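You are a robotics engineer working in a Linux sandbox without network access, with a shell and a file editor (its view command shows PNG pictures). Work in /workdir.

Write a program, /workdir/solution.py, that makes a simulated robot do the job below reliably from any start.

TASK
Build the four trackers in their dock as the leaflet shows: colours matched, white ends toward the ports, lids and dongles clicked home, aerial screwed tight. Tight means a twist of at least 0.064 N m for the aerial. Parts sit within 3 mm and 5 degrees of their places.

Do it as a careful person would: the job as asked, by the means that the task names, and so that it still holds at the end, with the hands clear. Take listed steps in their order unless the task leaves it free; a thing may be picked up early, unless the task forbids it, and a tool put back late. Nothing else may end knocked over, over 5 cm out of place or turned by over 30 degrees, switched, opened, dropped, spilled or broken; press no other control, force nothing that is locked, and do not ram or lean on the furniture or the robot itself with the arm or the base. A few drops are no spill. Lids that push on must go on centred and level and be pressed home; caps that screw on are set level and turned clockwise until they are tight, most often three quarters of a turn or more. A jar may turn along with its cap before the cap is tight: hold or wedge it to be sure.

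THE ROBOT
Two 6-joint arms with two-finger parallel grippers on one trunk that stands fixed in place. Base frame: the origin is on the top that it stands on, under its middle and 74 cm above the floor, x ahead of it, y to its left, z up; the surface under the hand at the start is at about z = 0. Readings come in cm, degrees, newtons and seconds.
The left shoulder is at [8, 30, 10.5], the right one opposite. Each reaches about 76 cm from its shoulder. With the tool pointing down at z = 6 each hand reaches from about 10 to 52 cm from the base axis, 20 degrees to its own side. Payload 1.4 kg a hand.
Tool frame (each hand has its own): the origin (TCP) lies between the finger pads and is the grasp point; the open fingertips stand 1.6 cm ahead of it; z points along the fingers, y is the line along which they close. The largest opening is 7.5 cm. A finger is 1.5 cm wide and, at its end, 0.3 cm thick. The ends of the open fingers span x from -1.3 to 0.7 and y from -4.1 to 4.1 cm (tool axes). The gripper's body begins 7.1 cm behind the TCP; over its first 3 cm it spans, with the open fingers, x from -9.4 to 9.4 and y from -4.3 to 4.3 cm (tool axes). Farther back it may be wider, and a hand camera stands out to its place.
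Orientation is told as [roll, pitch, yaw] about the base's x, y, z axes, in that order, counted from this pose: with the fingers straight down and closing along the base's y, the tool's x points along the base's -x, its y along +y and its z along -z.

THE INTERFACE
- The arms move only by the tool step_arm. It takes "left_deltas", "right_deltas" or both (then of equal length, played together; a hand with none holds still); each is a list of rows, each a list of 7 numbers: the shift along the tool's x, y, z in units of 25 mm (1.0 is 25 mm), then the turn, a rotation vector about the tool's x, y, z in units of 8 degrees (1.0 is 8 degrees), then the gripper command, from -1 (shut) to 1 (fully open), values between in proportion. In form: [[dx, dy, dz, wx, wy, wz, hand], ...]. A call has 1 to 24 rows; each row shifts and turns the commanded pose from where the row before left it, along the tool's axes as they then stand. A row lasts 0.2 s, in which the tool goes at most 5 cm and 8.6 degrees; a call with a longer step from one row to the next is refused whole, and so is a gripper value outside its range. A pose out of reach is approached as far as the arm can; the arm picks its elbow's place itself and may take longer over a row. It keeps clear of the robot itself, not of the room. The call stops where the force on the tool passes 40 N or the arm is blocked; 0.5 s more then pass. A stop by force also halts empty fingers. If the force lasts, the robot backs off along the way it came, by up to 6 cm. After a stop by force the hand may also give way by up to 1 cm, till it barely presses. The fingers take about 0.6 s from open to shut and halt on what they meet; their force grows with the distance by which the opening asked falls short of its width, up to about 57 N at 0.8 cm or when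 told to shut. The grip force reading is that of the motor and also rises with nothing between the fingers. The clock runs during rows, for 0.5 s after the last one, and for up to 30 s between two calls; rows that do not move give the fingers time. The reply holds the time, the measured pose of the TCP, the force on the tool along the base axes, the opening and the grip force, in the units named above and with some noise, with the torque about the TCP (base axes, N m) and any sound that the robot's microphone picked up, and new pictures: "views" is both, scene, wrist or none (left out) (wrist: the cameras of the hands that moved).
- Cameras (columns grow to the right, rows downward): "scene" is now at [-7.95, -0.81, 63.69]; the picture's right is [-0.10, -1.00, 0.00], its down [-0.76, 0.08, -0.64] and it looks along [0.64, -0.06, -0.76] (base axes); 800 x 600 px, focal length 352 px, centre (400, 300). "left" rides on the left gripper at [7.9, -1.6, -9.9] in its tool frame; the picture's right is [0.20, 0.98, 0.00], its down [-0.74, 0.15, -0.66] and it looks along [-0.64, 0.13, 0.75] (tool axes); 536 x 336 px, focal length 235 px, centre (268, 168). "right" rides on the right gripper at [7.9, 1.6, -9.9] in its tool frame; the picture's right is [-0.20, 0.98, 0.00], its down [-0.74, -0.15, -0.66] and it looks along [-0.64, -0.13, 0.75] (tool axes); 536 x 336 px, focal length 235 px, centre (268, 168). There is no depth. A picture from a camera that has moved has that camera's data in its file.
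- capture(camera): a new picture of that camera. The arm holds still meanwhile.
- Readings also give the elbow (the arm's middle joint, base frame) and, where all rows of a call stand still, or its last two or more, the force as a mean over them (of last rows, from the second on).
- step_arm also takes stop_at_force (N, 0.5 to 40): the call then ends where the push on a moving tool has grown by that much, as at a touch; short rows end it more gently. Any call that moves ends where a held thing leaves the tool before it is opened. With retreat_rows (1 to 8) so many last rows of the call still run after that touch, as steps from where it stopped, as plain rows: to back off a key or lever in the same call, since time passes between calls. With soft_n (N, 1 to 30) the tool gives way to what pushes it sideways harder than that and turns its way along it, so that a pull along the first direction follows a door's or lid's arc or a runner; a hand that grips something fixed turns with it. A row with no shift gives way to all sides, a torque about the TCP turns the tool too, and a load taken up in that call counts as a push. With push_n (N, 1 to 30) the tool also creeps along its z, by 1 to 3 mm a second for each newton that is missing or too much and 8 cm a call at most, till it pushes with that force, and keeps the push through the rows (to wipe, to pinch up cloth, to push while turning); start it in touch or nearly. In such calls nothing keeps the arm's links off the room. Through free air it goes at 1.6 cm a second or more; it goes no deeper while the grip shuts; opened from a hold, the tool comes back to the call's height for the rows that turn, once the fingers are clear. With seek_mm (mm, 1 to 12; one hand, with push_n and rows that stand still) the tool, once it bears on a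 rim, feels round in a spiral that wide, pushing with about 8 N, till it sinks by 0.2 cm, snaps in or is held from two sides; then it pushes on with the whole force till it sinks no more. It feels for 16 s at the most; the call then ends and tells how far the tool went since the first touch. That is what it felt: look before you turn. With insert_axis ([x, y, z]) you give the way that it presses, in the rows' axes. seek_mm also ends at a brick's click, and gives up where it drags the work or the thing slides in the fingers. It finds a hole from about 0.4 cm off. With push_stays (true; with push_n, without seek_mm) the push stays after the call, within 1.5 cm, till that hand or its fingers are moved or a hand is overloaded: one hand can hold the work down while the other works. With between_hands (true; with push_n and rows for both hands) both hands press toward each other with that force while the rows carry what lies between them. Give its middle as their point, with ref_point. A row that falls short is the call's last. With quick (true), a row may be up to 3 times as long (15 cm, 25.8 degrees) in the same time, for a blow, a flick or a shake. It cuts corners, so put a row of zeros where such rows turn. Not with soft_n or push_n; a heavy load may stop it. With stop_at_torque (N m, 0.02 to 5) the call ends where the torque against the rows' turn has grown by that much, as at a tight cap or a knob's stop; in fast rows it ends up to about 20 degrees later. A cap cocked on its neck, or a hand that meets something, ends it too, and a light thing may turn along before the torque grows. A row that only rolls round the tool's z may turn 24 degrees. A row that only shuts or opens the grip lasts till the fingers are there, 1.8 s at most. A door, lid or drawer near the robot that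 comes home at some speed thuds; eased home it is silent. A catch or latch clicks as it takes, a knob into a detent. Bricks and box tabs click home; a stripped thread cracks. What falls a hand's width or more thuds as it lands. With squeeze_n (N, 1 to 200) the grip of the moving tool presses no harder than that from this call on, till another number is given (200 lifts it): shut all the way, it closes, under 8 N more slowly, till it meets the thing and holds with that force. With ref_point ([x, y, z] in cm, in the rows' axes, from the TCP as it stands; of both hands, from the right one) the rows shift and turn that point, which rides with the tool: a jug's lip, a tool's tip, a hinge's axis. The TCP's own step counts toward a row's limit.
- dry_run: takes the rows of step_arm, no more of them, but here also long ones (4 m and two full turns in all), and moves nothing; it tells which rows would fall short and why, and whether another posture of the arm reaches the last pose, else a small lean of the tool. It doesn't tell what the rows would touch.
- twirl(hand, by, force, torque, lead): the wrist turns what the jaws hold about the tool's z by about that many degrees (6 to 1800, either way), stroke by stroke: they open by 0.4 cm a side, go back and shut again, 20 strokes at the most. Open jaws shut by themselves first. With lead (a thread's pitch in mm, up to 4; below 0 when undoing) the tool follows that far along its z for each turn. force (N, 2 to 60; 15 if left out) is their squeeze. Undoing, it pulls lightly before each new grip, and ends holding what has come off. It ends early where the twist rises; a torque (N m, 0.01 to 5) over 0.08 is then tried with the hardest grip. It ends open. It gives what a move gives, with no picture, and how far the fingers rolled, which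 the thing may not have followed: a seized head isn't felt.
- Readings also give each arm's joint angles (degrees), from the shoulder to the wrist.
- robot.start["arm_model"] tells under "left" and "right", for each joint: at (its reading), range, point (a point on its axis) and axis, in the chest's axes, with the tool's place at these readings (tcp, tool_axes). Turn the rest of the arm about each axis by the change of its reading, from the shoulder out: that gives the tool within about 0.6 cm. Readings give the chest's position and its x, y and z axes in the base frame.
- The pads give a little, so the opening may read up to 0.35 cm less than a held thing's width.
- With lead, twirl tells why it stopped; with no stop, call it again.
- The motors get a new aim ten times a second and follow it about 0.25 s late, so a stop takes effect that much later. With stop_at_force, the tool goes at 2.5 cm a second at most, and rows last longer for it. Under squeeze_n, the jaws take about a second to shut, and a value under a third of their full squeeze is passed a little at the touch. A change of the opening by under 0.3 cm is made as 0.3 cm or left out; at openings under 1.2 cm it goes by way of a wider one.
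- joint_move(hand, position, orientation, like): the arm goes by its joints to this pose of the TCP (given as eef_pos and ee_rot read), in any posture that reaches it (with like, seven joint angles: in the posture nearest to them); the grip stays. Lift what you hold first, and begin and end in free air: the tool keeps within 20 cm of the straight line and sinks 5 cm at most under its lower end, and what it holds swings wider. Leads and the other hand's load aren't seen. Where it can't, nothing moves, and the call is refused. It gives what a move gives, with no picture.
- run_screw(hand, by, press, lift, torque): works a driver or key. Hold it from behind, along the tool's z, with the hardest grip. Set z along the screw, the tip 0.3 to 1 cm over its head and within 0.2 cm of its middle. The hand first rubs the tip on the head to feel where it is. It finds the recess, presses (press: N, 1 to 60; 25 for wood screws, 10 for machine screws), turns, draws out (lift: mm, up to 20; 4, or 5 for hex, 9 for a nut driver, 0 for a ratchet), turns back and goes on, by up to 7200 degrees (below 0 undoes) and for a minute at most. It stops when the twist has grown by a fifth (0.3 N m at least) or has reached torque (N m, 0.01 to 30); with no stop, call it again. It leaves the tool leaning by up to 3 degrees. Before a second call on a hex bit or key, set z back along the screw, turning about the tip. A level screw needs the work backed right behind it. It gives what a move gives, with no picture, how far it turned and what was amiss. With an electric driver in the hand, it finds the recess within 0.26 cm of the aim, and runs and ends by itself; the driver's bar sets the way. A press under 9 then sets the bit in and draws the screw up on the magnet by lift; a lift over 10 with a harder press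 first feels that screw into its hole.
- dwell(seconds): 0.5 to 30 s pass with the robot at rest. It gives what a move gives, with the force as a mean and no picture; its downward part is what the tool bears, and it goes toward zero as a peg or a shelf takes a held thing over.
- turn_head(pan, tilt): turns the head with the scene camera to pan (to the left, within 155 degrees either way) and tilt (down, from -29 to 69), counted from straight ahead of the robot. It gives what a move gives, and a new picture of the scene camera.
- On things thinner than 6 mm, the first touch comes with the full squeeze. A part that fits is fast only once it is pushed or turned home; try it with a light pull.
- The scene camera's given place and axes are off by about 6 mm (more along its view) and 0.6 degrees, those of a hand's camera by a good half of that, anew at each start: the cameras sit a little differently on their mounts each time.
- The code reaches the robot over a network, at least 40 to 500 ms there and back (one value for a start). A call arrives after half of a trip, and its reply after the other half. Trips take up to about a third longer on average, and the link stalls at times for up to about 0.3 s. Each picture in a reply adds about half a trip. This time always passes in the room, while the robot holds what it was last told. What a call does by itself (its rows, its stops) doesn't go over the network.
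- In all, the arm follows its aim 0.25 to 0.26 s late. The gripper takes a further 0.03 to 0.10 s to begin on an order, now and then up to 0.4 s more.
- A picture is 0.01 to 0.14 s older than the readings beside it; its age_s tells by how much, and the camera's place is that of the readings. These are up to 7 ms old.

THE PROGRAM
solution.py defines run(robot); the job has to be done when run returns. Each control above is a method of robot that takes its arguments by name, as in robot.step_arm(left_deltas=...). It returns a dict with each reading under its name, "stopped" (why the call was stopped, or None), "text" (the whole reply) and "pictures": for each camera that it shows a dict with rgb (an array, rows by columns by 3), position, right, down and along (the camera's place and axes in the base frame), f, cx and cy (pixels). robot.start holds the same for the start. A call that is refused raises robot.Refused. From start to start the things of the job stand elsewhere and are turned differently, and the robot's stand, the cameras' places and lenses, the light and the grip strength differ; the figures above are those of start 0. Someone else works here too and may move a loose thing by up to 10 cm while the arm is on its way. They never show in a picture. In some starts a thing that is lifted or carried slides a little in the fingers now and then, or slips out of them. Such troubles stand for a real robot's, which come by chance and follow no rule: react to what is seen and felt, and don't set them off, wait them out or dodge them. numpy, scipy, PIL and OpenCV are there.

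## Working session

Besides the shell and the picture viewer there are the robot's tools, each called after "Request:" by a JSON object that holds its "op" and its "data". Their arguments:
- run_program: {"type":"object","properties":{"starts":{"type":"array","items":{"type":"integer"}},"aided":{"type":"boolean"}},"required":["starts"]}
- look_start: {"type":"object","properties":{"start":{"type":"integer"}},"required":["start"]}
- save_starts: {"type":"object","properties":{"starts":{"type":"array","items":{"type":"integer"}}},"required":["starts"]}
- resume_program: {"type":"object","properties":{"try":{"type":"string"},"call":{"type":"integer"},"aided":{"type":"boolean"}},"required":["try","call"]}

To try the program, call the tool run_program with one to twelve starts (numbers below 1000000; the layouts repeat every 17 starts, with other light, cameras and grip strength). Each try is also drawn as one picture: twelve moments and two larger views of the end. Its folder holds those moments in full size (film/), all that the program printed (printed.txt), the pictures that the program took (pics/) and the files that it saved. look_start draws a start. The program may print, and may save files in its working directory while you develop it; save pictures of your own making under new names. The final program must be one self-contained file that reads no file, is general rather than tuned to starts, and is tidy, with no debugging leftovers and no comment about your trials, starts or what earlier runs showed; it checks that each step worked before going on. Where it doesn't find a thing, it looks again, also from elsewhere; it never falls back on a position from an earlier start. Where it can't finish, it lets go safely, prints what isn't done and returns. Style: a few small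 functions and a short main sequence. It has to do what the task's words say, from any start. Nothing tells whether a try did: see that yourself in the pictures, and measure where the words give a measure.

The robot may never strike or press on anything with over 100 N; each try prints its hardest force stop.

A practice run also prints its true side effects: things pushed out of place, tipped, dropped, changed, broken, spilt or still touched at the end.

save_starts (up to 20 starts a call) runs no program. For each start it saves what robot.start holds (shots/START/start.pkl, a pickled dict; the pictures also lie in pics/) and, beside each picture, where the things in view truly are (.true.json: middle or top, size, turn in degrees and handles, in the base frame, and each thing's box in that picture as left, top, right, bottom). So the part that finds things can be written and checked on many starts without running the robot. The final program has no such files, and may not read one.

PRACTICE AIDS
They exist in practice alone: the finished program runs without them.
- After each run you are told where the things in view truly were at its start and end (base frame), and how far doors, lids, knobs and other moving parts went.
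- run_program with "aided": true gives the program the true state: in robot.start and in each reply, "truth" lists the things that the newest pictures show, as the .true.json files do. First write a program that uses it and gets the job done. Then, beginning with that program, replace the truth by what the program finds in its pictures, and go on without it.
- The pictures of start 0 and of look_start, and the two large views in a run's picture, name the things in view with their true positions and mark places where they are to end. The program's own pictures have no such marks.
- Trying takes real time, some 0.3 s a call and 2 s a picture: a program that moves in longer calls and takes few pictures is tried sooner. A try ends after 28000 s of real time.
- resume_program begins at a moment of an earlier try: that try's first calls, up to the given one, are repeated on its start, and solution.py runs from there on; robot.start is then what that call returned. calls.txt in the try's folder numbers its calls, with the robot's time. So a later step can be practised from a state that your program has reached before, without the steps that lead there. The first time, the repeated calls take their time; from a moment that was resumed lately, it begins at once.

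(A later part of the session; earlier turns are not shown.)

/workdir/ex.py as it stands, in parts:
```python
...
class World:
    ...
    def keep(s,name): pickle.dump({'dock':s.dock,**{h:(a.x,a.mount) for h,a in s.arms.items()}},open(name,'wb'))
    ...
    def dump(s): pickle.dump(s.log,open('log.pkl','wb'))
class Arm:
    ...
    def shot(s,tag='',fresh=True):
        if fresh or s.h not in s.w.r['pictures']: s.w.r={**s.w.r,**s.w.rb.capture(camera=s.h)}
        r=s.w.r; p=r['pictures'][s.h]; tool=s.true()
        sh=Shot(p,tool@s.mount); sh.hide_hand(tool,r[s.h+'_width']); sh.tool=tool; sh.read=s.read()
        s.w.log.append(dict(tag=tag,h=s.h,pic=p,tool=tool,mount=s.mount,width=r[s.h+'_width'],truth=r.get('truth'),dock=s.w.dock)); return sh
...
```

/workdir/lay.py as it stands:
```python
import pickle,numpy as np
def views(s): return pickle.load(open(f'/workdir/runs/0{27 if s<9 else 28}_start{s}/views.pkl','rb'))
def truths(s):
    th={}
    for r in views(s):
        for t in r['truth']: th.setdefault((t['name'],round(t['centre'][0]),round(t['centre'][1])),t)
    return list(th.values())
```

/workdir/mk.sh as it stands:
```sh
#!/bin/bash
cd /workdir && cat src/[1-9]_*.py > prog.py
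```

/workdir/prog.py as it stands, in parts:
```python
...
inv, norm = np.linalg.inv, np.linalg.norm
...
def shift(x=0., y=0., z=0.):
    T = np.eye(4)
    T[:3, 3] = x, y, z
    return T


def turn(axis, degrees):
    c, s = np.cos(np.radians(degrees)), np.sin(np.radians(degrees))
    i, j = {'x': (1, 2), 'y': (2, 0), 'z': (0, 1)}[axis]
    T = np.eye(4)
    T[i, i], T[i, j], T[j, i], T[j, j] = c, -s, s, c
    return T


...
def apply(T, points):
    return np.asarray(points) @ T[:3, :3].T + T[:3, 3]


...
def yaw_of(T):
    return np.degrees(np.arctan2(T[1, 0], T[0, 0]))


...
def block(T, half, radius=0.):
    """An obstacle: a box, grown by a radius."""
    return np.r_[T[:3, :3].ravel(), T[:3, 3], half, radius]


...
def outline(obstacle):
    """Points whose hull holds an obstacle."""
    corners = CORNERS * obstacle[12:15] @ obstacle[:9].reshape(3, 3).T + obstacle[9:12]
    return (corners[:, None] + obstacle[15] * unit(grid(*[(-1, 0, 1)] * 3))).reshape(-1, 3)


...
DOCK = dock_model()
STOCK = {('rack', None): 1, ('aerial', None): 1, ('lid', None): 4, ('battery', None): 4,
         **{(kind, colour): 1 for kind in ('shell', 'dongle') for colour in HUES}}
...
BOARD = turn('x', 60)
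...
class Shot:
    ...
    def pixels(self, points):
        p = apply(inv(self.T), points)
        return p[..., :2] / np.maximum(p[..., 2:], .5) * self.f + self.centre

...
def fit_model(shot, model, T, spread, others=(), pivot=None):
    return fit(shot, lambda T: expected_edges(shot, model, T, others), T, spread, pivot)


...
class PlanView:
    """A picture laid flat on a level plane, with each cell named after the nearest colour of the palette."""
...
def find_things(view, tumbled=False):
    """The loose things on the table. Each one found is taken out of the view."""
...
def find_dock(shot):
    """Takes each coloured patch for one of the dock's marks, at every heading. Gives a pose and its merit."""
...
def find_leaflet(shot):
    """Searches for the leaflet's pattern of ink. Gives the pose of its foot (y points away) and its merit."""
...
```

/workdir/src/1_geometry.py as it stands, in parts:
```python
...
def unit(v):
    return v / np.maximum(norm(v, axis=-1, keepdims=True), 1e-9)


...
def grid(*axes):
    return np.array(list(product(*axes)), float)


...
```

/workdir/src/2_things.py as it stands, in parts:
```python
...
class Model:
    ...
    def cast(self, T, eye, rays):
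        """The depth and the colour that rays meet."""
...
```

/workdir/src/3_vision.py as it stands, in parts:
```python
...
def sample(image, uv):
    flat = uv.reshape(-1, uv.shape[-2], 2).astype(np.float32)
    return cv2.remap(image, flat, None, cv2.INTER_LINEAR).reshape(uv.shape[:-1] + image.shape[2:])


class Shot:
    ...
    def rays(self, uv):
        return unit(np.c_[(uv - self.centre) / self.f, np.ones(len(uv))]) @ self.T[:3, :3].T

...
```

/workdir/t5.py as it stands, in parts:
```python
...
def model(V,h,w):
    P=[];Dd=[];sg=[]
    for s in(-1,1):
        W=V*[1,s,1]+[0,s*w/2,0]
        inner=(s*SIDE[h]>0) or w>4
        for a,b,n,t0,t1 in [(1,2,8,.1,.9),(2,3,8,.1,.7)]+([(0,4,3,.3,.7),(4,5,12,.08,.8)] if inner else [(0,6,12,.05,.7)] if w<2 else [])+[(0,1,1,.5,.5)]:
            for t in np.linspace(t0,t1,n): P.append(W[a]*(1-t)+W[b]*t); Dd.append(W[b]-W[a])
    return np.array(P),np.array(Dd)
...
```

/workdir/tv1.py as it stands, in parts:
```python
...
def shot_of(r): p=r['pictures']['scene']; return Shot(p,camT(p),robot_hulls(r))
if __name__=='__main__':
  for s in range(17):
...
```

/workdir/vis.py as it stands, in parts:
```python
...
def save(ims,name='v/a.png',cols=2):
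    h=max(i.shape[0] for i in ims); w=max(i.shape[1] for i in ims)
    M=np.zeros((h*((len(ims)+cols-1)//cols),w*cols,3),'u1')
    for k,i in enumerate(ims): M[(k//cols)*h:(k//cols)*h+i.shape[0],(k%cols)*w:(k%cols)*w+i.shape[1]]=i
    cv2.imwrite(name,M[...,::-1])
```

```bash
cd /workdir; cat ex.py; cat ex2.py
```

```text
"""experiment helper: calibrated arms, uses truth for first guesses"""
import pickle, time, sys, os
from arm import *
from parts import *
from t6 import mount, overlay
from vis import save
SKIP=('left_','right_','time','chest','head','left joints','right joints')
def down(p,yaw=0,tilt=0,roll=0): return shift(*p)@turn('z',yaw)@DOWN@turn('y',tilt)@turn('x',roll)
BODY=np.array([[0,4,1.6],[0,-4,1.6]]+[[x,y,-7.1] for x in(-9.4,9.4) for y in(-4.3,4.3)])
class World:
    def __init__(s,robot,state=None):
        s.rb=robot; s.r=robot.start; s.log=[]
        s.arms={h:Arm(s,h) for h in SIDE}
        if state:
            st=pickle.load(open(state,'rb')); s.dock=st['dock']
            for h,a in s.arms.items(): a.x,a.mount=st[h]
        else:
            for h,a in s.arms.items(): a.mount=mount(s.r,h)
            s.dock=s.truth('dock'); s.dock[2,3]=H
    def keep(s,name): pickle.dump({'dock':s.dock,**{h:(a.x,a.mount) for h,a in s.arms.items()}},open(name,'wb'))
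    def thing(s,name,near=None):
        L=[t for t in s.r['truth'] if name in t['name']]
        if near is not None: L.sort(key=lambda t:norm(np.array(t['centre'][:2])-near[:2]))
        return L[0] if L else None
    def truth(s,name,near=None):
        t=s.thing(name,near); return shift(*t['centre'])@turn('z',t['yaw'])
    def rel(s,name,near=None):
        t=s.thing(name,near)
        if t is None: return None
        d=s.thing('dock'); T=inv(s.truth('dock'))@s.truth(name,near)
        return name,T[:2,3].round(2).tolist(),t['centre'][2],round(yaw_of(T)),t['tilt'],t['foot_top_z']
    def dump(s): pickle.dump(s.log,open('log.pkl','wb'))
class Arm:
    def __init__(s,w,h):
        s.w,s.h,s.s=w,h,SIDE[h]; s.x=np.zeros(18); s.cmd=s.read(); r=w.r
        s.g=-1 if r[h+'_grip_force']>1.5 else min(1,r[h+'_width']/3.75-1)
    def read(s):
        r=s.w.r; T=shift(*r[s.h+'_eef_pos']); a=r[s.h+'_ee_rot']
        return T@turn('z',a[2])@turn('y',a[1])@turn('x',a[0])@DOWN
    def base(s,x): B=shift(6,30*s.s,10.5); return B@pose(x[:6])@inv(B)
    def true(s,T=None,x=None):
        x=s.x if x is None else x; T=s.read() if T is None else T
        return s.base(x)@links(s.s,joints(s.s,T)+x[6:12])[-1]@pose(x[12:])
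    def q(s,T): return joints(s.s,inv(s.base(s.x))@T@inv(pose(s.x[12:])))-s.x[6:12]
    def aim(s,T): return links(s.s,s.q(T))[-1]
    def show(s,tag=''):
        r=s.w.r; h=s.h; print(tag,'t',r['time'],s.true()[:3,3].round(2),'F',r[h+'_force'],'M',r[h+'_moment'],'w',r[h+'_width'],r[h+'_grip_force'],r['stopped'],[l for l in r['text'].split('\n') if not l.startswith(SKIP)])
    def play(s,path,hold=0,**kw):
        rows=[]
        for T in path:
            v=vector(inv(s.cmd)@T); rows.append([*map(float,v[:3]/2.5),*map(float,np.degrees(v[3:])/8),s.g]); s.cmd=T
        rows+=[[0]*6+[s.g]]*hold
        for i in range(0,len(rows),24):
            k=dict(kw)
            if i+24<len(rows): k.pop('views',None)
            s.w.r=s.w.rb.step_arm(**{s.h+'_deltas':rows[i:i+24]},**k)
            if s.w.r['stopped'] or 'out of reach' in s.w.r['text']: s.show('STOP'); s.cmd=s.read(); break
        if kw.get('push_n') or kw.get('soft_n'): s.cmd=s.read()
        return s.w.r
    def line(s,T,step=2.5,**kw): return s.play(straight(s.cmd,s.aim(T),step),**kw)
    def jpath(s,T):
        qa,qb=joints(s.s,s.cmd),s.q(T); n=1
        while True:
            P=[links(s.s,qa+(qb-qa)*i/n)[-1] for i in range(n+1)]
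            if all(apart(a,b)[0]<3 and apart(a,b)[1]<7 for a,b in zip(P,P[1:])): return P[1:]
            n+=1+n//6
    def jmove(s,T,**kw): return s.play(s.jpath(T),**kw)
    def settle(s,T,tol=.05,n=6,gain=1.):
        A=s.aim(T)
        for i in range(n):
            tip=shift(0,0,1.5); e=vector(inv(s.read()@tip)@A@tip)
            if norm(e[:3])<tol and norm(e[3:])<.012: break
            s.play([s.cmd@tip@pose(gain*e)@inv(tip)])
        return i,vector(inv(s.read())@A)
    def grip(s,g,**kw): s.g=g; return s.play([],hold=1,**kw)
    def opening(s,w,**kw): return s.grip(w/3.75-1,**kw)
    def shot(s,tag='',fresh=True):
        if fresh or s.h not in s.w.r['pictures']: s.w.r={**s.w.r,**s.w.rb.capture(camera=s.h)}
        r=s.w.r; p=r['pictures'][s.h]; tool=s.true()
        sh=Shot(p,tool@s.mount); sh.hide_hand(tool,r[s.h+'_width']); sh.tool=tool; sh.read=s.read()
        s.w.log.append(dict(tag=tag,h=s.h,pic=p,tool=tool,mount=s.mount,width=r[s.h+'_width'],truth=r.get('truth'),dock=s.w.dock)); return sh
def coarse_dock(sh,W):
    P,ac,step=expected_edges(sh,DOCK,W); k=norm(step-step.mean(1)[:,None],axis=1)>.2
    g=np.stack(np.meshgrid(*[np.arange(-2.4,2.41,.2)]*2,[0],[0],[0],np.radians([-3,0,3])),-1).reshape(-1,6)
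    uv=np.array([sh.pixels(apply(W@pose(v),P[k])) for v in g]); w=unit(step[k]-step[k].mean(1)[:,None])
    sc=((sample(sh.rgb,uv+3*ac[k])-sample(sh.rgb,uv-3*ac[k]))*w).sum(2).mean(1)
    return refine(sh,DOCK,W@pose(g[sc.argmax()]),W,[2,2,1,.06,.06,.06],reaches=(7,4,2,1.5))
def calibrate(w,N=8):
    from scipy.optimize import least_squares
    rng=np.random.default_rng(1); c=w.dock[:3,3]; obs=[]
    for h,a in w.arms.items():
        a.jmove(down([30,22*a.s,13])); n=0
        for it in range(20000):
            p=c+[rng.uniform(-18,18),rng.uniform(-22,22),0]; p[2]=rng.uniform(7,14)
            B=down(p,rng.uniform(-180,180),rng.normal(0,14),rng.normal(0,12))
            if slack(a.q(B))<3: continue
            Pc=apply(inv(B@MOUNT[h]),c)
            if Pc[2]<0 or abs(Pc[0]/Pc[2])>.5 or not -.5<Pc[1]/Pc[2]<-.1: continue
            P=a.jpath(B); pts=np.vstack([apply(T,BODY) for T in P])
            if pts[:,2].min()<4.6 or pts[:,0].max()>46 or np.hypot(pts[:,0],pts[:,1]).min()<9 or (pts[:,1]<-38).any(): continue
            if np.hypot(pts[:,0]-6,abs(pts[:,1])-30).min()<9: continue
            a.play(P,views='wrist'); sh=a.shot('cal',False); T,q,I=coarse_dock(sh,w.dock); n+=1
            if q>.6: obs.append((a,sh.read,inv(T)@sh.tool))
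            if n>=N: break
        a.jmove(down([25,22*a.s,14])); a.jmove(down([22,42*a.s,16],60*a.s))
    sp=np.r_[.3,.3,.3,.015,.015,.005,.5,.7,1,1.5,2.5,2.5,.04,.04,.04,.003,.003,.003]
    def res(z):
        X=dict(zip(SIDE,z[3:].reshape(2,18)*sp)); D=w.dock@pose([z[0],z[1],0,0,0,z[2]*.02])
        return np.r_[np.concatenate([vector(inv(D@rel)@a.true(rd,X[a.h]))/[.07,.07,.05,.002,.002,.002] for a,rd,rel in obs]),z[:2]/.05,z[2:]]
    r=least_squares(res,np.zeros(39),loss='soft_l1',f_scale=2)
    for a,x in zip(w.arms.values(),r.x[3:].reshape(2,18)): a.x=x*sp; print(a.h,a.x.round(3))
    w.dock=w.dock@pose([r.x[0],r.x[1],0,0,0,r.x[2]*.02]); print('cal',len(obs),np.abs(r.fun[:-39]).mean())
from ex import *
TIP=shift(0,0,1.55)
def f3(v,k=1): return np.round(np.array(v)*k,2).tolist()
def err(A,B):
    v=vector(inv(A)@B); return 'mm %s deg %s'%(np.round(v[:3]*10,1).tolist(),np.degrees(v[3:]).round(1).tolist())
def grasp(z,yaw=0,tilt=0,x=0,y=0): return shift(x,y,z)@turn('z',yaw)@DOWN@turn('y',tilt)@inv(TIP)
def dither(a,T,amp=.3,n=10,**kw):
    A=a.aim(T); d=np.array([1,1,1,.06,.06,.1])
    return a.play(straight(a.cmd,A)+[A@pose(d*amp*(1-i/n)*(-1)**i*np.array([1,1,1,1,-1,1])) for i in range(n)]+[A],**kw)
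def sweep(sh,model,T,r=1.2,others=()):
    P,ac,step=expected_edges(sh,model,T,others)
    g=np.stack(np.meshgrid(*[np.arange(-r,r+.01,.1)]*2,[0]),-1).reshape(-1,3)
    uv=sh.pixels(apply(T,P)[None]+g[:,None])
    sc=np.minimum(((sample(sh.rgb,uv+2*ac)-sample(sh.rgb,uv-2*ac))*unit(step)).sum(2),.5*norm(step,axis=1)).mean(1)
    return shift(*g[sc.argmax()])@T
def locate(a,model,T,tag='',fresh=True,r=1.5):
    sh=a.shot(tag,fresh); T1,q,_=refine(sh,model,sweep(sh,model,T,r),T,[1,1,.15,.01,.01,.1],reaches=(4,2,1.5))
    a.w.ims.append(overlay(sh,T1,1)); print(tag,'q %.2f'%q,err(T,T1)); return T1
def pick(a,model,T,G,width,squeeze=25,tag='pick'):
    a.g=min(1,(width+1.6)/3.75-1); a.jmove(shift(0,0,7)@T@G); a.line(shift(0,0,2.5)@T@G,views='wrist')
    T=locate(a,model,T,tag,False)
    dither(a,shift(0,0,1.5)@T@G,views='wrist'); T=locate(a,model,T,tag,False,.4)
    a.line(T@G,step=.5)
    for k in range(4):
        dz=(a.true()@TIP)[2,3]-(T@G@TIP)[2,3]
        if abs(dz)<.12: break
        a.play([shift(0,0,-dz*.8)@a.cmd])
    print(' at grasp',err(T@G,a.true()))
    a.grip(-1,squeeze_n=squeeze); a.show(' shut'); v=vector(inv(a.true())@T@G); held=shift(v[0],0,v[2])@inv(G)
    a.line(shift(0,0,2)@T@G,step=1,views='wrist'); return inhand(a,model,held,a.shot('held',False))
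def inhand(a,model,held,sh,spread=(.3,.3,.3,.05,.05,.05),reaches=(6,3,1.5)):
    T,q,_=refine(sh,model,sh.tool@held,sh.tool@held,spread,reaches=reaches); a.w.ims.append(overlay(sh,T,1))
    print(' inhand q %.2f'%q,err(sh.tool@held,T)); return inv(sh.tool)@T
def see_dock(a,sh,others=(),model=DOCK):
    w=a.w; D=sweep(sh,model,w.dock,.8,others); D,q,I=refine(sh,model,D,w.dock,[.5,.5,.2,.01,.01,.02],others,reaches=(4,2,1.5))
    w.ims.append(overlay(sh,D,1)); print(' dock q %.2f'%q,err(w.dock,D)); return D
def fin(w,cols=4):
    w.dump()
    if w.ims: save(w.ims[-16:],'ims.png',cols)
def about(c,R): return shift(*c)@R@shift(*-np.array(c))
def corner(a,goal,held,half,depth,sg,dip=.22,o=.2,over=.35,pre=.55,female=False,**kw):
    sx,sy=sg; c=(sx*half[0],sy*half[1],0); k=-1 if female else 1
    R=lambda t: about(c,turn('y',t*sx*min(8,np.degrees(dip/2/half[0])))@turn('x',-t*sy*min(8,np.degrees(dip/2/half[1]))))
    P=lambda s,z,t: a.aim(goal@shift(k*sx*s,k*sy*s,z)@R(t)@inv(held))
    W=[P(-o,depth+.5,1),P(-o,depth-dip-pre,1),P(over,depth-dip-pre,1),P(over*.6,-pre,0),P(0,-pre,0)]
    path=straight(a.cmd,W[0])+[W[0]]
    for A,B,n in zip(W,W[1:],(5,5,4,2)): path+=[between(A,B,(i+1)/n) for i in range(n)]
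    return a.play(path,**kw)
def over(a,M,held,goal,z,others=()):
    w=a.w; a.line(w.dock@goal@shift(0,0,z)@inv(held),views='wrist'); sh=a.shot('over',False)
    held=inhand(a,M,held,sh,reaches=(5,3,1.5)); return held,see_dock(a,sh,[(M,sh.tool@held)]+[(m,w.dock@T) for m,T in others])
def carry(a,held,goal,z=4):
    a.line(shift(0,0,4)@a.true()); a.jmove(shift(0,0,z)@a.w.dock@goal@inv(held))
def choose(a,T,goal,z,yaws=(0,90,180,270),tilts=(0,)):
    best=max((min(slack(a.q(shift(0,0,5)@T@grasp(z,y,t))),slack(a.q(shift(0,0,4)@a.w.dock@goal@grasp(z,y,t))),8)-.05*abs(t),y,t) for y in yaws for t in tilts); print(best); return best[1:]
import ex2,builtins
OUT=open('o.txt','w',buffering=1)
def say(*a): builtins.print(*a,file=OUT)

def jac(s,q):
    F=links(s,q); p=F[-1][:3,3]; ax=[-s*F[0][:3,2],F[1][:3,1],F[2][:3,1],F[3][:3,1],-s*F[4][:3,0],-s*F[5][:3,2]]
    return np.array([np.r_[np.cross(z,p-f[:3,3])/100,z] for z,f in zip(ax,F)]).T
def stiff(a,tag=''):
    q=joints(a.s,a.read()); r=a.w.r; tau=jac(a.s,q).T@np.r_[r[a.h+'_force'],r[a.h+'_moment']]; d=np.radians(q-joints(a.s,a.cmd))
    say(tag,'F',r[a.h+'_force'],'z %.2f'%a.true()[2,3],'tau',tau.round(2),'dq',np.degrees(d).round(1),'k',(tau/d).round(0),[l for l in r['text'].split('\n') if not l.startswith(SKIP)],r['stopped'])
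KP=np.array([80,80,80,10,10,10.])
def loaded(a,T,F,at=None):
    A=a.aim(T); q=joints(a.s,A); r=np.zeros(3) if at is None else (np.array(at)-T[:3,3])/100
    return links(a.s,q+np.degrees(jac(a.s,q).T@np.r_[F,np.cross(r,F)]/KP))[-1]
LAG=np.array([.24,.55,.35,.27,.4,.35]); SIDEQ=np.array([1.5,0,0,0,1.5,1.5])
def said(w): return [l for l in w.r['text'].split('\n') if not l.startswith(SKIP)]
def qf(a,T,F=(0,0,0),at=None):
    q=a.q(T); r=np.zeros(3) if at is None else (np.array(at)-T[:3,3])/100
    return q+np.degrees(jac(a.s,q).T@np.r_[F,np.cross(r,F)]/KP)
def qplay(a,legs,**kw):
    q=joints(a.s,a.cmd); P=[]
    for q1,n in legs:
        d,an=apart(links(a.s,q)[-1],links(a.s,q1)[-1]); n=max(n,int(d/2.5)+1,int(an/6)+1)
        P+=[links(a.s,q+(q1-q)*(i+1)/n)[-1] for i in range(n)]; q=q1
    return a.play(P,**kw)
def lag0(a,T): return np.clip((a.q(T)-a.q(shift(0,0,1)@T)-SIDEQ)/(2*LAG),-1,1)*LAG
def landlegs(a,T,lag): return [(a.q(shift(0,0,1.5)@T)+SIDEQ+lag,2),(a.q(shift(0,0,.6)@T)+lag,3),(a.q(T)+lag,2)]
def hover(a,T,lag=None,**kw):
    lag=lag0(a,T) if lag is None else lag
    qplay(a,landlegs(a,T,lag),**kw); return lag+.6*(a.q(T)-joints(a.s,a.read()))
def corner2(a,goal,held,half,depth,sg,lag,dip=.22,o=.2,Fl=2.,Fn=2.,female=False,maxtilt=8,**kw):
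    sx,sy=sg; c=(sx*half[0],sy*half[1],0); k=-1 if female else 1
    R=lambda t: about(c,turn('y',t*sx*min(maxtilt,np.degrees(dip/2/half[0])))@turn('x',-t*sy*min(maxtilt,np.degrees(dip/2/half[1]))))
    P=lambda s,z,t: goal@shift(k*sx*s,k*sy*s,z)@R(t)@inv(held); at=goal[:3,3]; d=goal[:3,:3]@[k*sx,k*sy,0]
    legs=landlegs(a,P(-o,depth+.1,1),lag)+[(qf(a,P(-o,depth-dip,1),[0,0,-Fn],at)+lag,3)]
    qplay(a,legs); t1=err(goal@shift(-k*sx*o,-k*sy*o,depth-dip)@R(1),a.true()@held)
    qplay(a,[(qf(a,P(0,depth-dip,1),d*Fl+[0,0,-Fn],at)+lag,5),(qf(a,P(0,0,0),d*Fl/2+[0,0,-Fn-2],at)+lag,5),(qf(a,P(0,0,0),[0,0,-Fn-2],at)+lag,2)],**kw)
    return t1
def anchor(a):
    r=a.w.r; h=a.h; T=a.read()
    a.w.r=a.w.rb.joint_move(hand=h,position=r[h+'_eef_pos'],orientation=r[h+'_ee_rot'],like=r[h+'_joint angles']); a.cmd=T
```

```bash
cd /workdir; cat vis.py; python3 -c "
from lay import *
for t in truths(1): print({k:v for k,v in t.items() if k!='box'})
" | cut -c1-250 | head -30; cat kin.py | head -30
```

```text
import numpy as np, cv2, pickle
from scipy.spatial.transform import Rotation as Rot
from scipy.optimize import least_squares
np.set_printoptions(precision=3, suppress=True, linewidth=170)
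def T_(R=np.eye(3), p=(0,0,0)):
    T=np.eye(4); T[:3,:3]=R; T[:3,3]=p; return T
def Rz(d): return Rot.from_euler('z',d,degrees=True).as_matrix()
def camT(p): 
    R=np.c_[p['right'],p['down'],p['along']]; u,_,v=np.linalg.svd(R)
    return T_(u@v,p['position'])
def ap(T,P): return np.asarray(P)@T[:3,:3].T+T[:3,3]
def proj(p,Pc): return Pc[...,:2]/Pc[...,2:]*p['f']+[p['cx']-.5,p['cy']-.5]
def ex(v): return T_(Rot.from_rotvec(v[3:]).as_matrix(),v[:3])
inv=np.linalg.inv
def samp(img,uv):
    return cv2.remap(img,uv[...,0].astype('f4'),uv[...,1].astype('f4'),cv2.INTER_CUBIC,borderMode=cv2.BORDER_REPLICATE)
def rect(cx,cy,hx,hy,z,n=5,m=0.12):
    P=[];D=[]
    for s in(-1,1):
        for t in np.linspace(-1,1,n):
            P.append([cx+s*hx,cy+t*(hy-m),z]);D.append([0,s,0])
            P.append([cx+t*(hx-m),cy+s*hy,z]);D.append([-s,0,0])
    return np.array(P,float),np.array(D,float)
def search(p,T,P,D,reach):
    img=p['rgb'].astype('f4')
    uv=proj(p,ap(T,P)); t=proj(p,ap(T,P+.01*D))-uv; t/=np.linalg.norm(t,axis=1)[:,None]; n=t[:,::-1]*[1,-1]
    s=np.arange(-reach-1,reach+1.01,.25)
    pr=sum(samp(img,uv[:,None]+s[None,:,None]*n[:,None]+k*t[:,None]) for k in(-1,0,1))/3
    g=np.linalg.norm(pr[:,6:]-pr[:,:-6],axis=2); s=s[3:-3]
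    i=np.clip(g.argmax(1),1,len(s)-2); k=np.arange(len(i))
    a,b,c=g[k,i-1],g[k,i],g[k,i+1]
    o=s[i]+.25*np.clip(.5*(a-c)/np.minimum(a-2*b+c,-1e-6),-1,1)
    h,w=img.shape[:2]
    ok=(b>14)&(uv[:,0]>4)&(uv[:,0]<w-4)&(uv[:,1]>4)&(uv[:,1]<h-4)&(abs(o)<reach-.3)
    return uv+o[:,None]*n,n,ok
def draw(p,pts,sc=3,box=None,cols=None):
    im=cv2.resize(p['rgb'],None,fx=sc,fy=sc,interpolation=cv2.INTER_CUBIC)
    for j,uv in enumerate(pts):
        for u,v in uv:
            if abs(u)<5000 and abs(v)<5000: cv2.circle(im,(int(round((u+.5)*sc-.5)),int(round((v+.5)*sc-.5))),1,[(255,0,255),(0,255,255),(255,255,0),(255,0,0)][j%4],-1)
    if box is not None: im=im[box[1]*sc:box[3]*sc,box[0]*sc:box[2]*sc]
    return im
def save(ims,name='v/a.png',cols=2):
    h=max(i.shape[0] for i in ims); w=max(i.shape[1] for i in ims)
    M=np.zeros((h*((len(ims)+cols-1)//cols),w*cols,3),'u1')
    for k,i in enumerate(ims): M[(k//cols)*h:(k//cols)*h+i.shape[0],(k%cols)*w:(k%cols)*w+i.shape[1]]=i
    cv2.imwrite(name,M[...,::-1])
{'name': 'charging dock', 'centre': [22.2, -8.9, 1.8], 'size': [29.0, 13.0, 3.5], 'yaw': 170.0, 'tilt': 0, 'foot_top_z': [0.0, 3.5]}
{'name': 'red tracker shell', 'centre': [54.4, 41.6, 1.0], 'size': [4.4, 6.0, 1.9], 'yaw': -157.0, 'tilt': 0, 'foot_top_z': [0.0, 1.9]}
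{'name': 'battery', 'centre': [34.2, 36.0, 0.8], 'size': [3.0, 4.0, 1.6], 'yaw': -62.0, 'tilt': 0, 'foot_top_z': [0.0, 1.6]}
{'name': 'yellow tracker shell', 'centre': [19.8, 27.1, 1.0], 'size': [4.4, 6.0, 1.9], 'yaw': -114.0, 'tilt': 0, 'foot_top_z': [0.0, 1.9]}
{'name': 'battery', 'centre': [20.9, 18.6, 0.8], 'size': [3.0, 4.0, 1.6], 'yaw': -157.0, 'tilt': 0, 'foot_top_z': [0.0, 1.6]}
{'name': 'green tracker shell', 'centre': [12.2, 6.7, 1.0], 'size': [4.4, 6.0, 1.9], 'yaw': 64.0, 'tilt': 0, 'foot_top_z': [0.0, 1.9]}
{'name': 'battery', 'centre': [26.2, 11.5, 0.8], 'size': [3.0, 4.0, 1.6], 'yaw': 133.0, 'tilt': 0, 'foot_top_z': [0.0, 1.6]}
{'name': 'blue tracker shell', 'centre': [35.7, 5.6, 1.0], 'size': [4.4, 6.0, 1.9], 'yaw': -55.0, 'tilt': 0, 'foot_top_z': [0.0, 1.9]}
{'name': 'battery', 'centre': [33.9, 27.1, 0.8], 'size': [3.0, 4.0, 1.6], 'yaw': -3.0, 'tilt': 0, 'foot_top_z': [0.0, 1.6]}
{'name': 'tracker lid', 'centre': [44.8, -6.9, 0.7], 'size': [4.4, 6.0, 1.4], 'yaw': 114.0, 'tilt': 0, 'foot_top_z': [0.0, 1.4]}
{'name': 'red dongle', 'centre': [45.7, -22.6, 0.6], 'size': [1.8, 1.2, 4.4], 'yaw': 63.0, 'tilt': 90, 'foot_top_z': [0.0, 1.2]}
{'name': 'tracker lid', 'centre': [22.7, -29.9, 0.7], 'size': [4.4, 6.0, 1.4], 'yaw': 110.0, 'tilt': 0, 'foot_top_z': [0.0, 1.4]}
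{'name': 'yellow dongle', 'centre': [49.7, -34.8, 0.6], 'size': [1.8, 1.2, 4.4], 'yaw': -80.0, 'tilt': 90, 'foot_top_z': [0.0, 1.2]}
{'name': 'tracker lid', 'centre': [43.4, -15.4, 0.7], 'size': [4.4, 6.0, 1.4], 'yaw': -45.0, 'tilt': 0, 'foot_top_z': [0.0, 1.4]}
{'name': 'green dongle', 'centre': [47.4, -29.6, 0.6], 'size': [1.8, 1.2, 4.4], 'yaw': -100.0, 'tilt': 90, 'foot_top_z': [0.0, 1.2]}
{'name': 'tracker lid', 'centre': [60.2, -29.1, 0.7], 'size': [4.4, 6.0, 1.4], 'yaw': 122.0, 'tilt': 0, 'foot_top_z': [0.0, 1.4]}
{'name': 'blue dongle', 'centre': [36.7, -28.8, 0.6], 'size': [1.8, 1.2, 4.4], 'yaw': -125.0, 'tilt': 90, 'foot_top_z': [0.0, 1.2]}
{'name': 'aerial', 'centre': [35.9, -43.7, 4.9], 'size': [1.6, 1.6, 8.5], 'yaw': 15.0, 'tilt': 0, 'foot_top_z': [0.6, 9.1]}
import numpy as np
from scipy.spatial.transform import Rotation as Rot
from vis import T_, Rz, inv, ex, ap, camT
R0=np.diag([-1.,1,-1])
SIDE={'left':1,'right':-1}
UP,FORE,BEND=26.4,np.hypot(24.5,6),np.degrees(np.arctan2(6,24.5))
def Ry(d): return Rot.from_euler('y',d,degrees=True).as_matrix()
def Rx(d): return Rot.from_euler('x',d,degrees=True).as_matrix()
def frames(h,q):
    s=SIDE[h]
    F=[T_(Rz(-s*q[0]),[6,30*s,10.5])]
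    F.append(F[-1]@T_(Ry(q[1]),[2,0,0]))
    F.append(F[-1]@T_(Ry(q[2]),[0,0,UP]))
    F.append(F[-1]@T_(Ry(q[3]),[-6,0,24.5]))
    F.append(F[-1]@T_(Rx(-s*(q[4]-90)),[0,0,7.4]))
    F.append(F[-1]@T_(Rz(-s*q[5])))
    F.append(F[-1]@T_(p=[4.4,0,16.63]))
    return F
def fk(h,q): return frames(h,q)[-1]
def ik(h,T):
    s=SIDE[h]; R=T[:3,:3]
    w=T[:3,3]-R@[4.4,0,16.63]-[6,30*s,10.5]
    a=np.degrees(np.arctan2(w[1],w[0])); L=Rz(-a)@R
    pitch=np.degrees(np.arctan2(L[0,2],L[2,2]))%360
    r=np.hypot(*w[:2])-2-7.4*np.sin(np.radians(pitch)); z=w[2]-7.4*np.cos(np.radians(pitch))
    d=np.hypot(r,z); c=(d*d-UP**2-FORE**2)/(2*UP*FORE)
    if abs(c)>1: return None
    e=np.arccos(c)
    q1=np.degrees(np.arctan2(r,z)-np.arctan2(FORE*np.sin(e),UP+FORE*np.cos(e))); q2=np.degrees(e)+BEND
    b=-np.degrees(np.arcsin(L[1,2])); M=Rx(-b)@Ry(-pitch)@L
```

```bash
cd /workdir; cat > tv2.py <<'E'
import time,sys,pickle
from prog import *
from lay import *
from kin import camT
from tv1 import shot_of
from vis import save
def tname(t):
    n=t['name']
    for k in('shell','dongle holder','dongle','lid','battery','aerial'):
        if k in n:
            if k=='dongle holder': return ('rack',None)
            return (k,n.split()[0] if k in('shell','dongle') else None)
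def tpose(t):
    T=shift(*t['centre'])@turn('z',t['yaw'])
    return T
def leaf_block(L): return block(L@BOARD@shift(0,15.3),[21,15.3,.3])
def draw(shot,things,sc=2):
    im=cv2.resize(np.uint8(np.clip(shot.rgb*170*(.5+.5*shot.free[...,None]),0,255)),None,fx=sc,fy=sc,interpolation=cv2.INTER_CUBIC)
    for t in things:
        uv=(shot.pixels(apply(t.T,t.model.points))+.5)*sc-.5
        for u,v in uv: cv2.circle(im,(int(round(u)),int(round(v))),0,(255,0,255),-1)
        cv2.putText(im,'%s%.2f'%(t.kind[0],t.quality),(int(uv[:,0].max()),int(uv[:,1].min())),0,.45,(0,0,255),1)
    return im
def run(s,show=False):
    V=views(s); th=truths(s); sh=[shot_of(V[i]) for i in (3,4,5,6,7)]
    D=[find_dock(x) for x in sh[1:4]]; L=max([find_leaflet(x) for x in sh[1:4]],key=lambda x:x[1])[0]
    k=np.argmax([m for _,m in D]); dock,q,_=fit_model(sh[1+k],DOCK,D[k][0],[.5,.5,.6,.6,.6,1.5])
    hidden=[outline(block(dock@shift(0,0,-1.25),[14.5,6.5,1.25],.2)),outline(block(L@BOARD@shift(0,15.3),[21,15.3,0],1))]
    t0=time.time(); found=[]; ims=[]
    for x in sh:
        v=PlanView(x,1.,hidden)
        out=(apply(inv(L),v.points)[...,1]>20)|(np.minimum(*[norm(v.points[...,:2]-[6,y],axis=2) for y in(30,-30)])>68)
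        v.free[out]=False; v.label[out]=-1
        f=find_things(v); found+=f; ims.append(draw(x,f))
    dt=time.time()-t0
    found.sort(key=lambda t:-t.quality); keep=[]
    for t in found:
        if all(norm(t.T[:2,3]-k.T[:2,3])>2.3 or 'rack' in (t.kind,k.kind) and t.kind!=k.kind for k in keep) and sum(k.name==t.name for k in keep)<STOCK[t.name]: keep.append(t)
    msg=[]; used=set(); errs=[]
    for t in th:
        n=tname(t)
        if not n: continue
        c=[k for k in keep if k.name==n and norm(k.T[:2,3]-t['centre'][:2])<3]
        if not c: msg.append('MISS %s %s'%(n,t['centre'])); continue
        k=c[0]; used.add(id(k)); 
        if n[0] in('shell','battery','lid','rack'):
            e=(yaw_of(k.T)-t['yaw']+180)%360-180
            if n[0]=='lid': e=(e+90)%180-90
            if abs(e)>8: msg.append('yaw %s %.0f'%(n,e))
        errs.append((norm(k.T[:2,3]-t['centre'][:2]),k.quality))
    for k in keep:
        if id(k) not in used and k.kind!='rack': msg.append('extra %s %s q%.2f'%(k.name,k.T[:2,3].round(0),k.quality))
    errs=np.array(errs)
    print(s,len(keep),'of',len(found),'err %.1f minq %.2f t %.1f'%(errs[:,0].max(),errs[:,1].min(),dt),msg,flush=True)
    if show: save(ims,'v/a.png',2); pickle.dump(ims,open('v/ims.pkl','wb'))
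    return keep
if __name__=='__main__':
    S=list(map(int,sys.argv[1:])) or range(17)
    for s in S: run(s,len(S)==1)
E
export OMP_NUM_THREADS=1; ./mk.sh; python3 tv2.py
```

```text
0 17 of 56 err 1.8 minq 0.57 t 17.8 ["MISS ('lid', None) [14.7, -35.9, 0.7]"]
1 18 of 57 err 2.6 minq 0.51 t 17.7 ["yaw ('battery', None) -91", "yaw ('battery', None) -100"]
2 18 of 75 err 1.5 minq 0.57 t 22.8 []
3 18 of 54 err 2.4 minq 0.46 t 14.4 ["MISS ('battery', None) [-1.2, 8.6, 0.8]", "extra ('battery', None) [27. 12.] q0.84"]
4 18 of 61 err 1.9 minq 0.52 t 15.3 ["yaw ('battery', None) -91"]
5 16 of 57 err 1.9 minq 0.57 t 14.0 ["MISS ('lid', None) [8.9, -48.0, 0.7]"]
6 18 of 59 err 1.7 minq 0.49 t 14.4 ["yaw ('battery', None) 91", "yaw ('battery', None) 91", "extra ('aerial', None) [ 37. -62.] q0.84", "extra ('dongle', 'blue') [ 20. -55.] q0.81"]
7 18 of 71 err 2.2 minq 0.50 t 18.7 ["yaw ('battery', None) 179", "yaw ('battery', None) -180", "yaw ('battery', None) -91"]
8 17 of 65 err 3.0 minq 0.58 t 16.5 ["MISS ('battery', None) [40.1, 17.0, 0.8]", "yaw ('battery', None) 180", "MISS ('lid', None) [17.7, -32.7, 0.7]", "MISS ('dongle', 'yellow') [13.8, -43.9, 0.6]", "extra ('battery', None) [42. -5.] q0.88", "extra ('lid', None) [ 20. -58.] q0.87", "extra ('aerial', None) [ 38. -59.] q0.84"]
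9 18 of 67 err 2.4 minq 0.52 t 17.8 ["yaw ('battery', None) -179", "yaw ('battery', None) -92"]
10 18 of 62 err 2.8 minq 0.59 t 16.8 ["MISS ('battery', None) [33.6, 0.0, 0.8]", "yaw ('battery', None) 180", "yaw ('battery', None) 92", "yaw ('battery', None) -179", "MISS ('dongle', 'red') [39.4, -72.0, 0.6]", "MISS ('dongle', 'yellow') [52.7, -56.9, 0.6]", "extra ('battery', None) [-25.  15.] q0.90", "extra ('dongle', 'yellow') [ 55. -58.] q0.80", "extra ('dongle', 'red') [ 42. -74.] q0.67", "extra ('dongle', 'blue') [39.  6.] q0.53"]
11 18 of 83 err 2.2 minq 0.63 t 25.4 ["MISS ('battery', None) [36.5, 40.6, 0.8]", "MISS ('shell', 'green') [49.5, 54.4, 1.0]", "yaw ('battery', None) -180", "MISS ('lid', None) [40.2, -9.2, 0.7]", "MISS ('lid', None) [61.2, -16.3, 0.7]", "MISS ('battery', None) [14.4, 41.9, 0.8]", "extra ('battery', None) [17. 66.] q0.87", "extra ('battery', None) [31. 62.] q0.87", "extra ('lid', None) [42.  7.] q0.86", "extra ('lid', None) [ 49. -29.] q0.84", "extra ('shell', 'green') [47. 53.] q0.72"]
12 17 of 59 err 0.6 minq 0.54 t 16.6 ["MISS ('battery', None) [8.9, -8.3, 0.8]", "yaw ('battery', None) 91", "MISS ('lid', None) [14.7, -42.8, 0.7]", "extra ('battery', None) [ 16. -44.] q0.83"]
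13 17 of 60 err 1.9 minq 0.62 t 15.5 ["MISS ('shell', 'red') [25.7, -3.4, 1.0]", "MISS ('battery', None) [43.6, -15.2, 0.8]", "MISS ('dongle', 'red') [44.2, -29.0, 0.6]", "MISS ('dongle', 'yellow') [24.6, -58.0, 0.6]", "extra ('battery', None) [-5. 40.] q0.96", "extra ('dongle', 'yellow') [ 23. -56.] q0.69", "extra ('dongle', 'red') [25. -3.] q0.61"]
14 17 of 59 err 0.8 minq 0.63 t 16.6 ["MISS ('battery', None) [10.5, 3.6, 0.8]", "MISS ('dongle', 'green') [14.3, -40.0, 0.6]", "extra ('battery', None) [ 28. -79.] q0.70"]
15 18 of 60 err 2.2 minq 0.57 t 14.9 ["MISS ('battery', None) [44.4, 26.4, 0.8]", "yaw ('battery', None) -179", "MISS ('dongle', 'yellow') [43.6, -35.6, 0.6]", "extra ('battery', None) [-5. 42.] q0.71", "extra ('dongle', 'yellow') [ 42. -33.] q0.67"]
16 18 of 59 err 2.2 minq 0.57 t 15.6 ["yaw ('battery', None) 90", "yaw ('battery', None) 92"]
```

```bash
cd /workdir; export OMP_NUM_THREADS=1; python3 tv2.py 13; python3 -c "
import pickle;from vis import save
I=pickle.load(open('v/ims.pkl','rb')); save([I[2]],'v/a.png',1); save([I[1]],'v/b.png',1)"
```

```text
13 17 of 60 err 1.9 minq 0.62 t 14.2 ["MISS ('shell', 'red') [25.7, -3.4, 1.0]", "MISS ('battery', None) [43.6, -15.2, 0.8]", "MISS ('dongle', 'red') [44.2, -29.0, 0.6]", "MISS ('dongle', 'yellow') [24.6, -58.0, 0.6]", "extra ('battery', None) [-5. 40.] q0.96", "extra ('dongle', 'yellow') [ 23. -56.] q0.69", "extra ('dongle', 'red') [25. -3.] q0.62"]
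```

View /workdir/v/a.png

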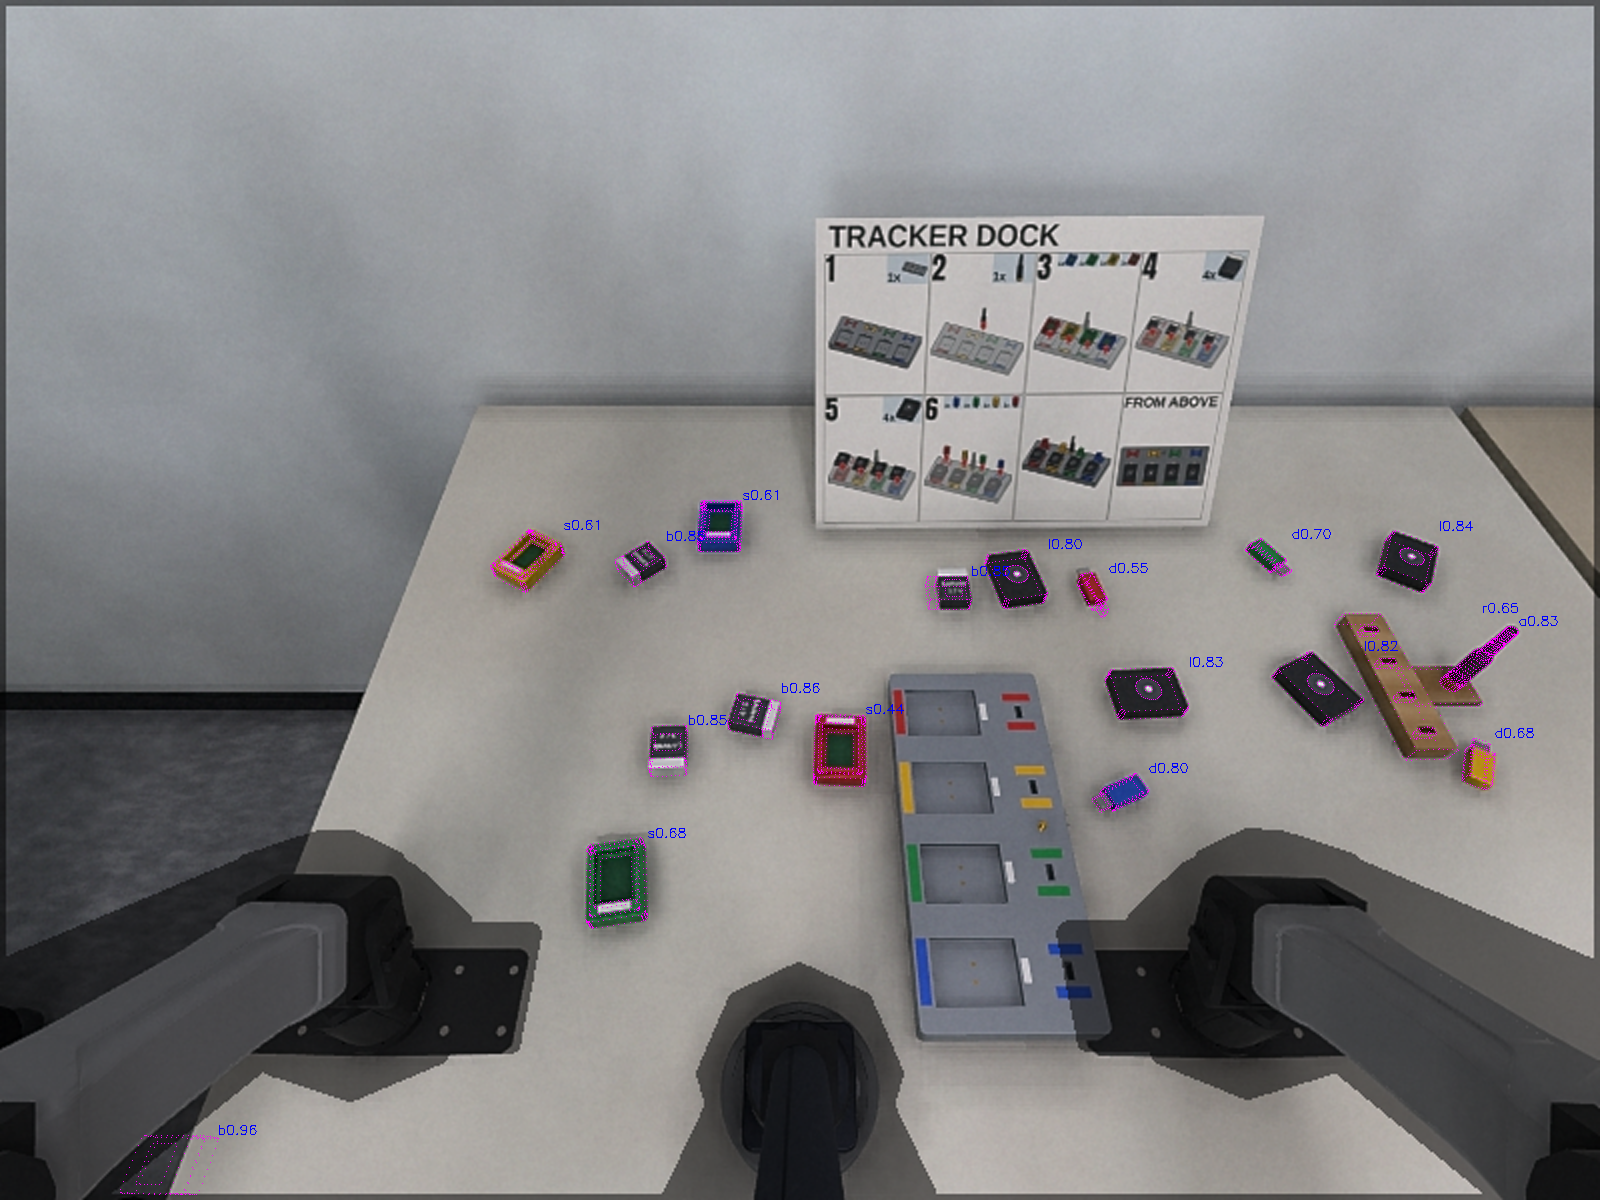

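```bash
cd /workdir; export OMP_NUM_THREADS=1; cat > tv3.py <<'E'
from tv2 import *
def tops(shot,model,T):
    P=T[:3,3]+grid(*[np.arange(-3.6,3.6,.15)]*2,[0]); eye=T[:3,3]+[0,0,1000]; rays=unit(P-eye)
    d,c=model.cast(T,eye,rays); n=int(len(P)**.5); key=(c.sum(1)+d.round(0)*(d>1e5)).reshape(n,n).astype('f4')
    flat=(cv2.dilate(key,np.ones((3,3)))==cv2.erode(key,np.ones((3,3)))).ravel()&(d<1e5)
    P,c=eye+rays[flat]*d[flat,None],c[flat]; e=shot.T[:3,3]
    vis=abs(model.cast(T,e,unit(P-e))[0]-norm(P-e,axis=1))<.05
    return c[vis],sample(shot.rgb,shot.pixels(P[vis])[None])[0]
R={}
for s in range(0,17):
    V=views(s); th=truths(s); x=shot_of(V[5])
    d=[t for t in th if 'dock' in t['name']][0]; W=shift(*d['centre'][:2],2.5)@turn('z',d['yaw'])
    T,q,_=fit_model(x,DOCK,find_dock(x)[0],[.5,.5,.6,.6,.6,1.5]); C=T@inv(W)
    for t in th:
        n=tname(t)
        if not n or n[0] in('rack','aerial'): continue
        P=apply(C,t['centre'])
        if sample(x.free,x.pixels(P)[None,None])[0,0]<1: continue
        best=(0,)
        for f in ((0,180) if n[0]=='dongle' else (0,)):
            T0=shift(*P)@turn('z',t['yaw']+f)@(turn('x',90) if n[0]=='dongle' else np.eye(4))
            T,q,_=fit_model(x,MODELS[n],T0,[.6,.6,.1,.5,.5,3]); 
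            if f==0: best=q,T
        if best[0]<.6: continue
        c,seen=tops(x,MODELS[n],best[1])
        for u in np.unique(c,axis=0): R.setdefault((n if n[0]=='shell' else n[0],tuple(u.round(2))),[]).append(np.median(seen[(c==u).all(1)],0))
for k,v in sorted(R.items(),key=str): v=np.array(v); print(k[0],np.array(k[1]),len(v),np.median(v,0).round(2),np.percentile(v.mean(1),[5,25,75,95]).round(2))
E
python3 tv3.py
```

```text
battery [0.25 0.26 0.3 ] 67 [0.27 0.28 0.31] [0.26 0.27 0.3  0.33]
battery [0.36 0.37 0.41] 67 [0.46 0.47 0.49] [0.42 0.45 0.5  0.52]
battery [0.95 0.96 1.  ] 67 [1.1  1.09 1.11] [1.01 1.07 1.13 1.17]
dongle [0.16 0.6  0.26] 16 [0.21 0.67 0.36] [0.37 0.4  0.43 0.45]
dongle [0.2  0.33 0.85] 14 [0.22 0.39 0.91] [0.47 0.49 0.53 0.54]
dongle [0.66 0.69 0.74] 62 [0.62 0.62 0.62] [0.53 0.6  0.64 0.68]
dongle [0.72 0.14 0.14] 17 [0.88 0.24 0.23] [0.42 0.44 0.47 0.48]
dongle [1.   0.8  0.14] 15 [1.08 0.84 0.22] [0.68 0.69 0.74 0.75]
lid [0.17 0.17 0.19] 65 [0.21 0.22 0.23] [0.21 0.21 0.23 0.24]
lid [0.33 0.35 0.41] 65 [0.35 0.37 0.41] [0.35 0.37 0.39 0.4 ]
lid [1.1  1.12 1.17] 65 [1.31 1.3  1.32] [1.18 1.24 1.36 1.44]
('shell', 'blue') [0.08 0.28 0.13] 17 [0.13 0.29 0.24] [0.2  0.21 0.23 0.28]
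('shell', 'blue') [0.12 0.2  0.51] 14 [0.12 0.25 0.56] [0.24 0.3  0.32 0.36]
('shell', 'blue') [0.2  0.33 0.85] 17 [0.19 0.34 0.76] [0.41 0.42 0.44 0.46]
('shell', 'blue') [1.1  1.12 1.17] 17 [1.1 1.1 1.2] [0.84 1.07 1.16 1.22]
('shell', 'green') [0.08 0.28 0.13] 17 [0.11 0.31 0.19] [0.17 0.18 0.22 0.24]
('shell', 'green') [0.1  0.36 0.16] 13 [0.12 0.4  0.22] [0.18 0.24 0.28 0.29]
('shell', 'green') [0.16 0.6  0.26] 17 [0.19 0.55 0.31] [0.3  0.33 0.37 0.4 ]
('shell', 'green') [1.1  1.12 1.17] 17 [1.09 1.14 1.11] [1.01 1.09 1.14 1.16]
('shell', 'red') [0.08 0.28 0.13] 17 [0.18 0.28 0.2 ] [0.18 0.2  0.23 0.25]
('shell', 'red') [0.43 0.08 0.08] 17 [0.52 0.19 0.17] [0.23 0.27 0.32 0.34]
('shell', 'red') [0.72 0.14 0.14] 17 [0.72 0.23 0.22] [0.34 0.37 0.41 0.42]
('shell', 'red') [1.1  1.12 1.17] 17 [1.17 1.03 1.05] [0.98 1.   1.17 1.22]
('shell', 'yellow') [0.08 0.28 0.13] 16 [0.16 0.31 0.18] [0.19 0.21 0.24 0.27]
('shell', 'yellow') [0.6  0.48 0.08] 13 [0.73 0.58 0.21] [0.38 0.46 0.54 0.59]
('shell', 'yellow') [1.   0.8  0.14] 16 [0.97 0.77 0.23] [0.59 0.62 0.67 0.69]
('shell', 'yellow') [1.1  1.12 1.17] 16 [1.14 1.09 1.03] [0.98 1.04 1.13 1.17]
```

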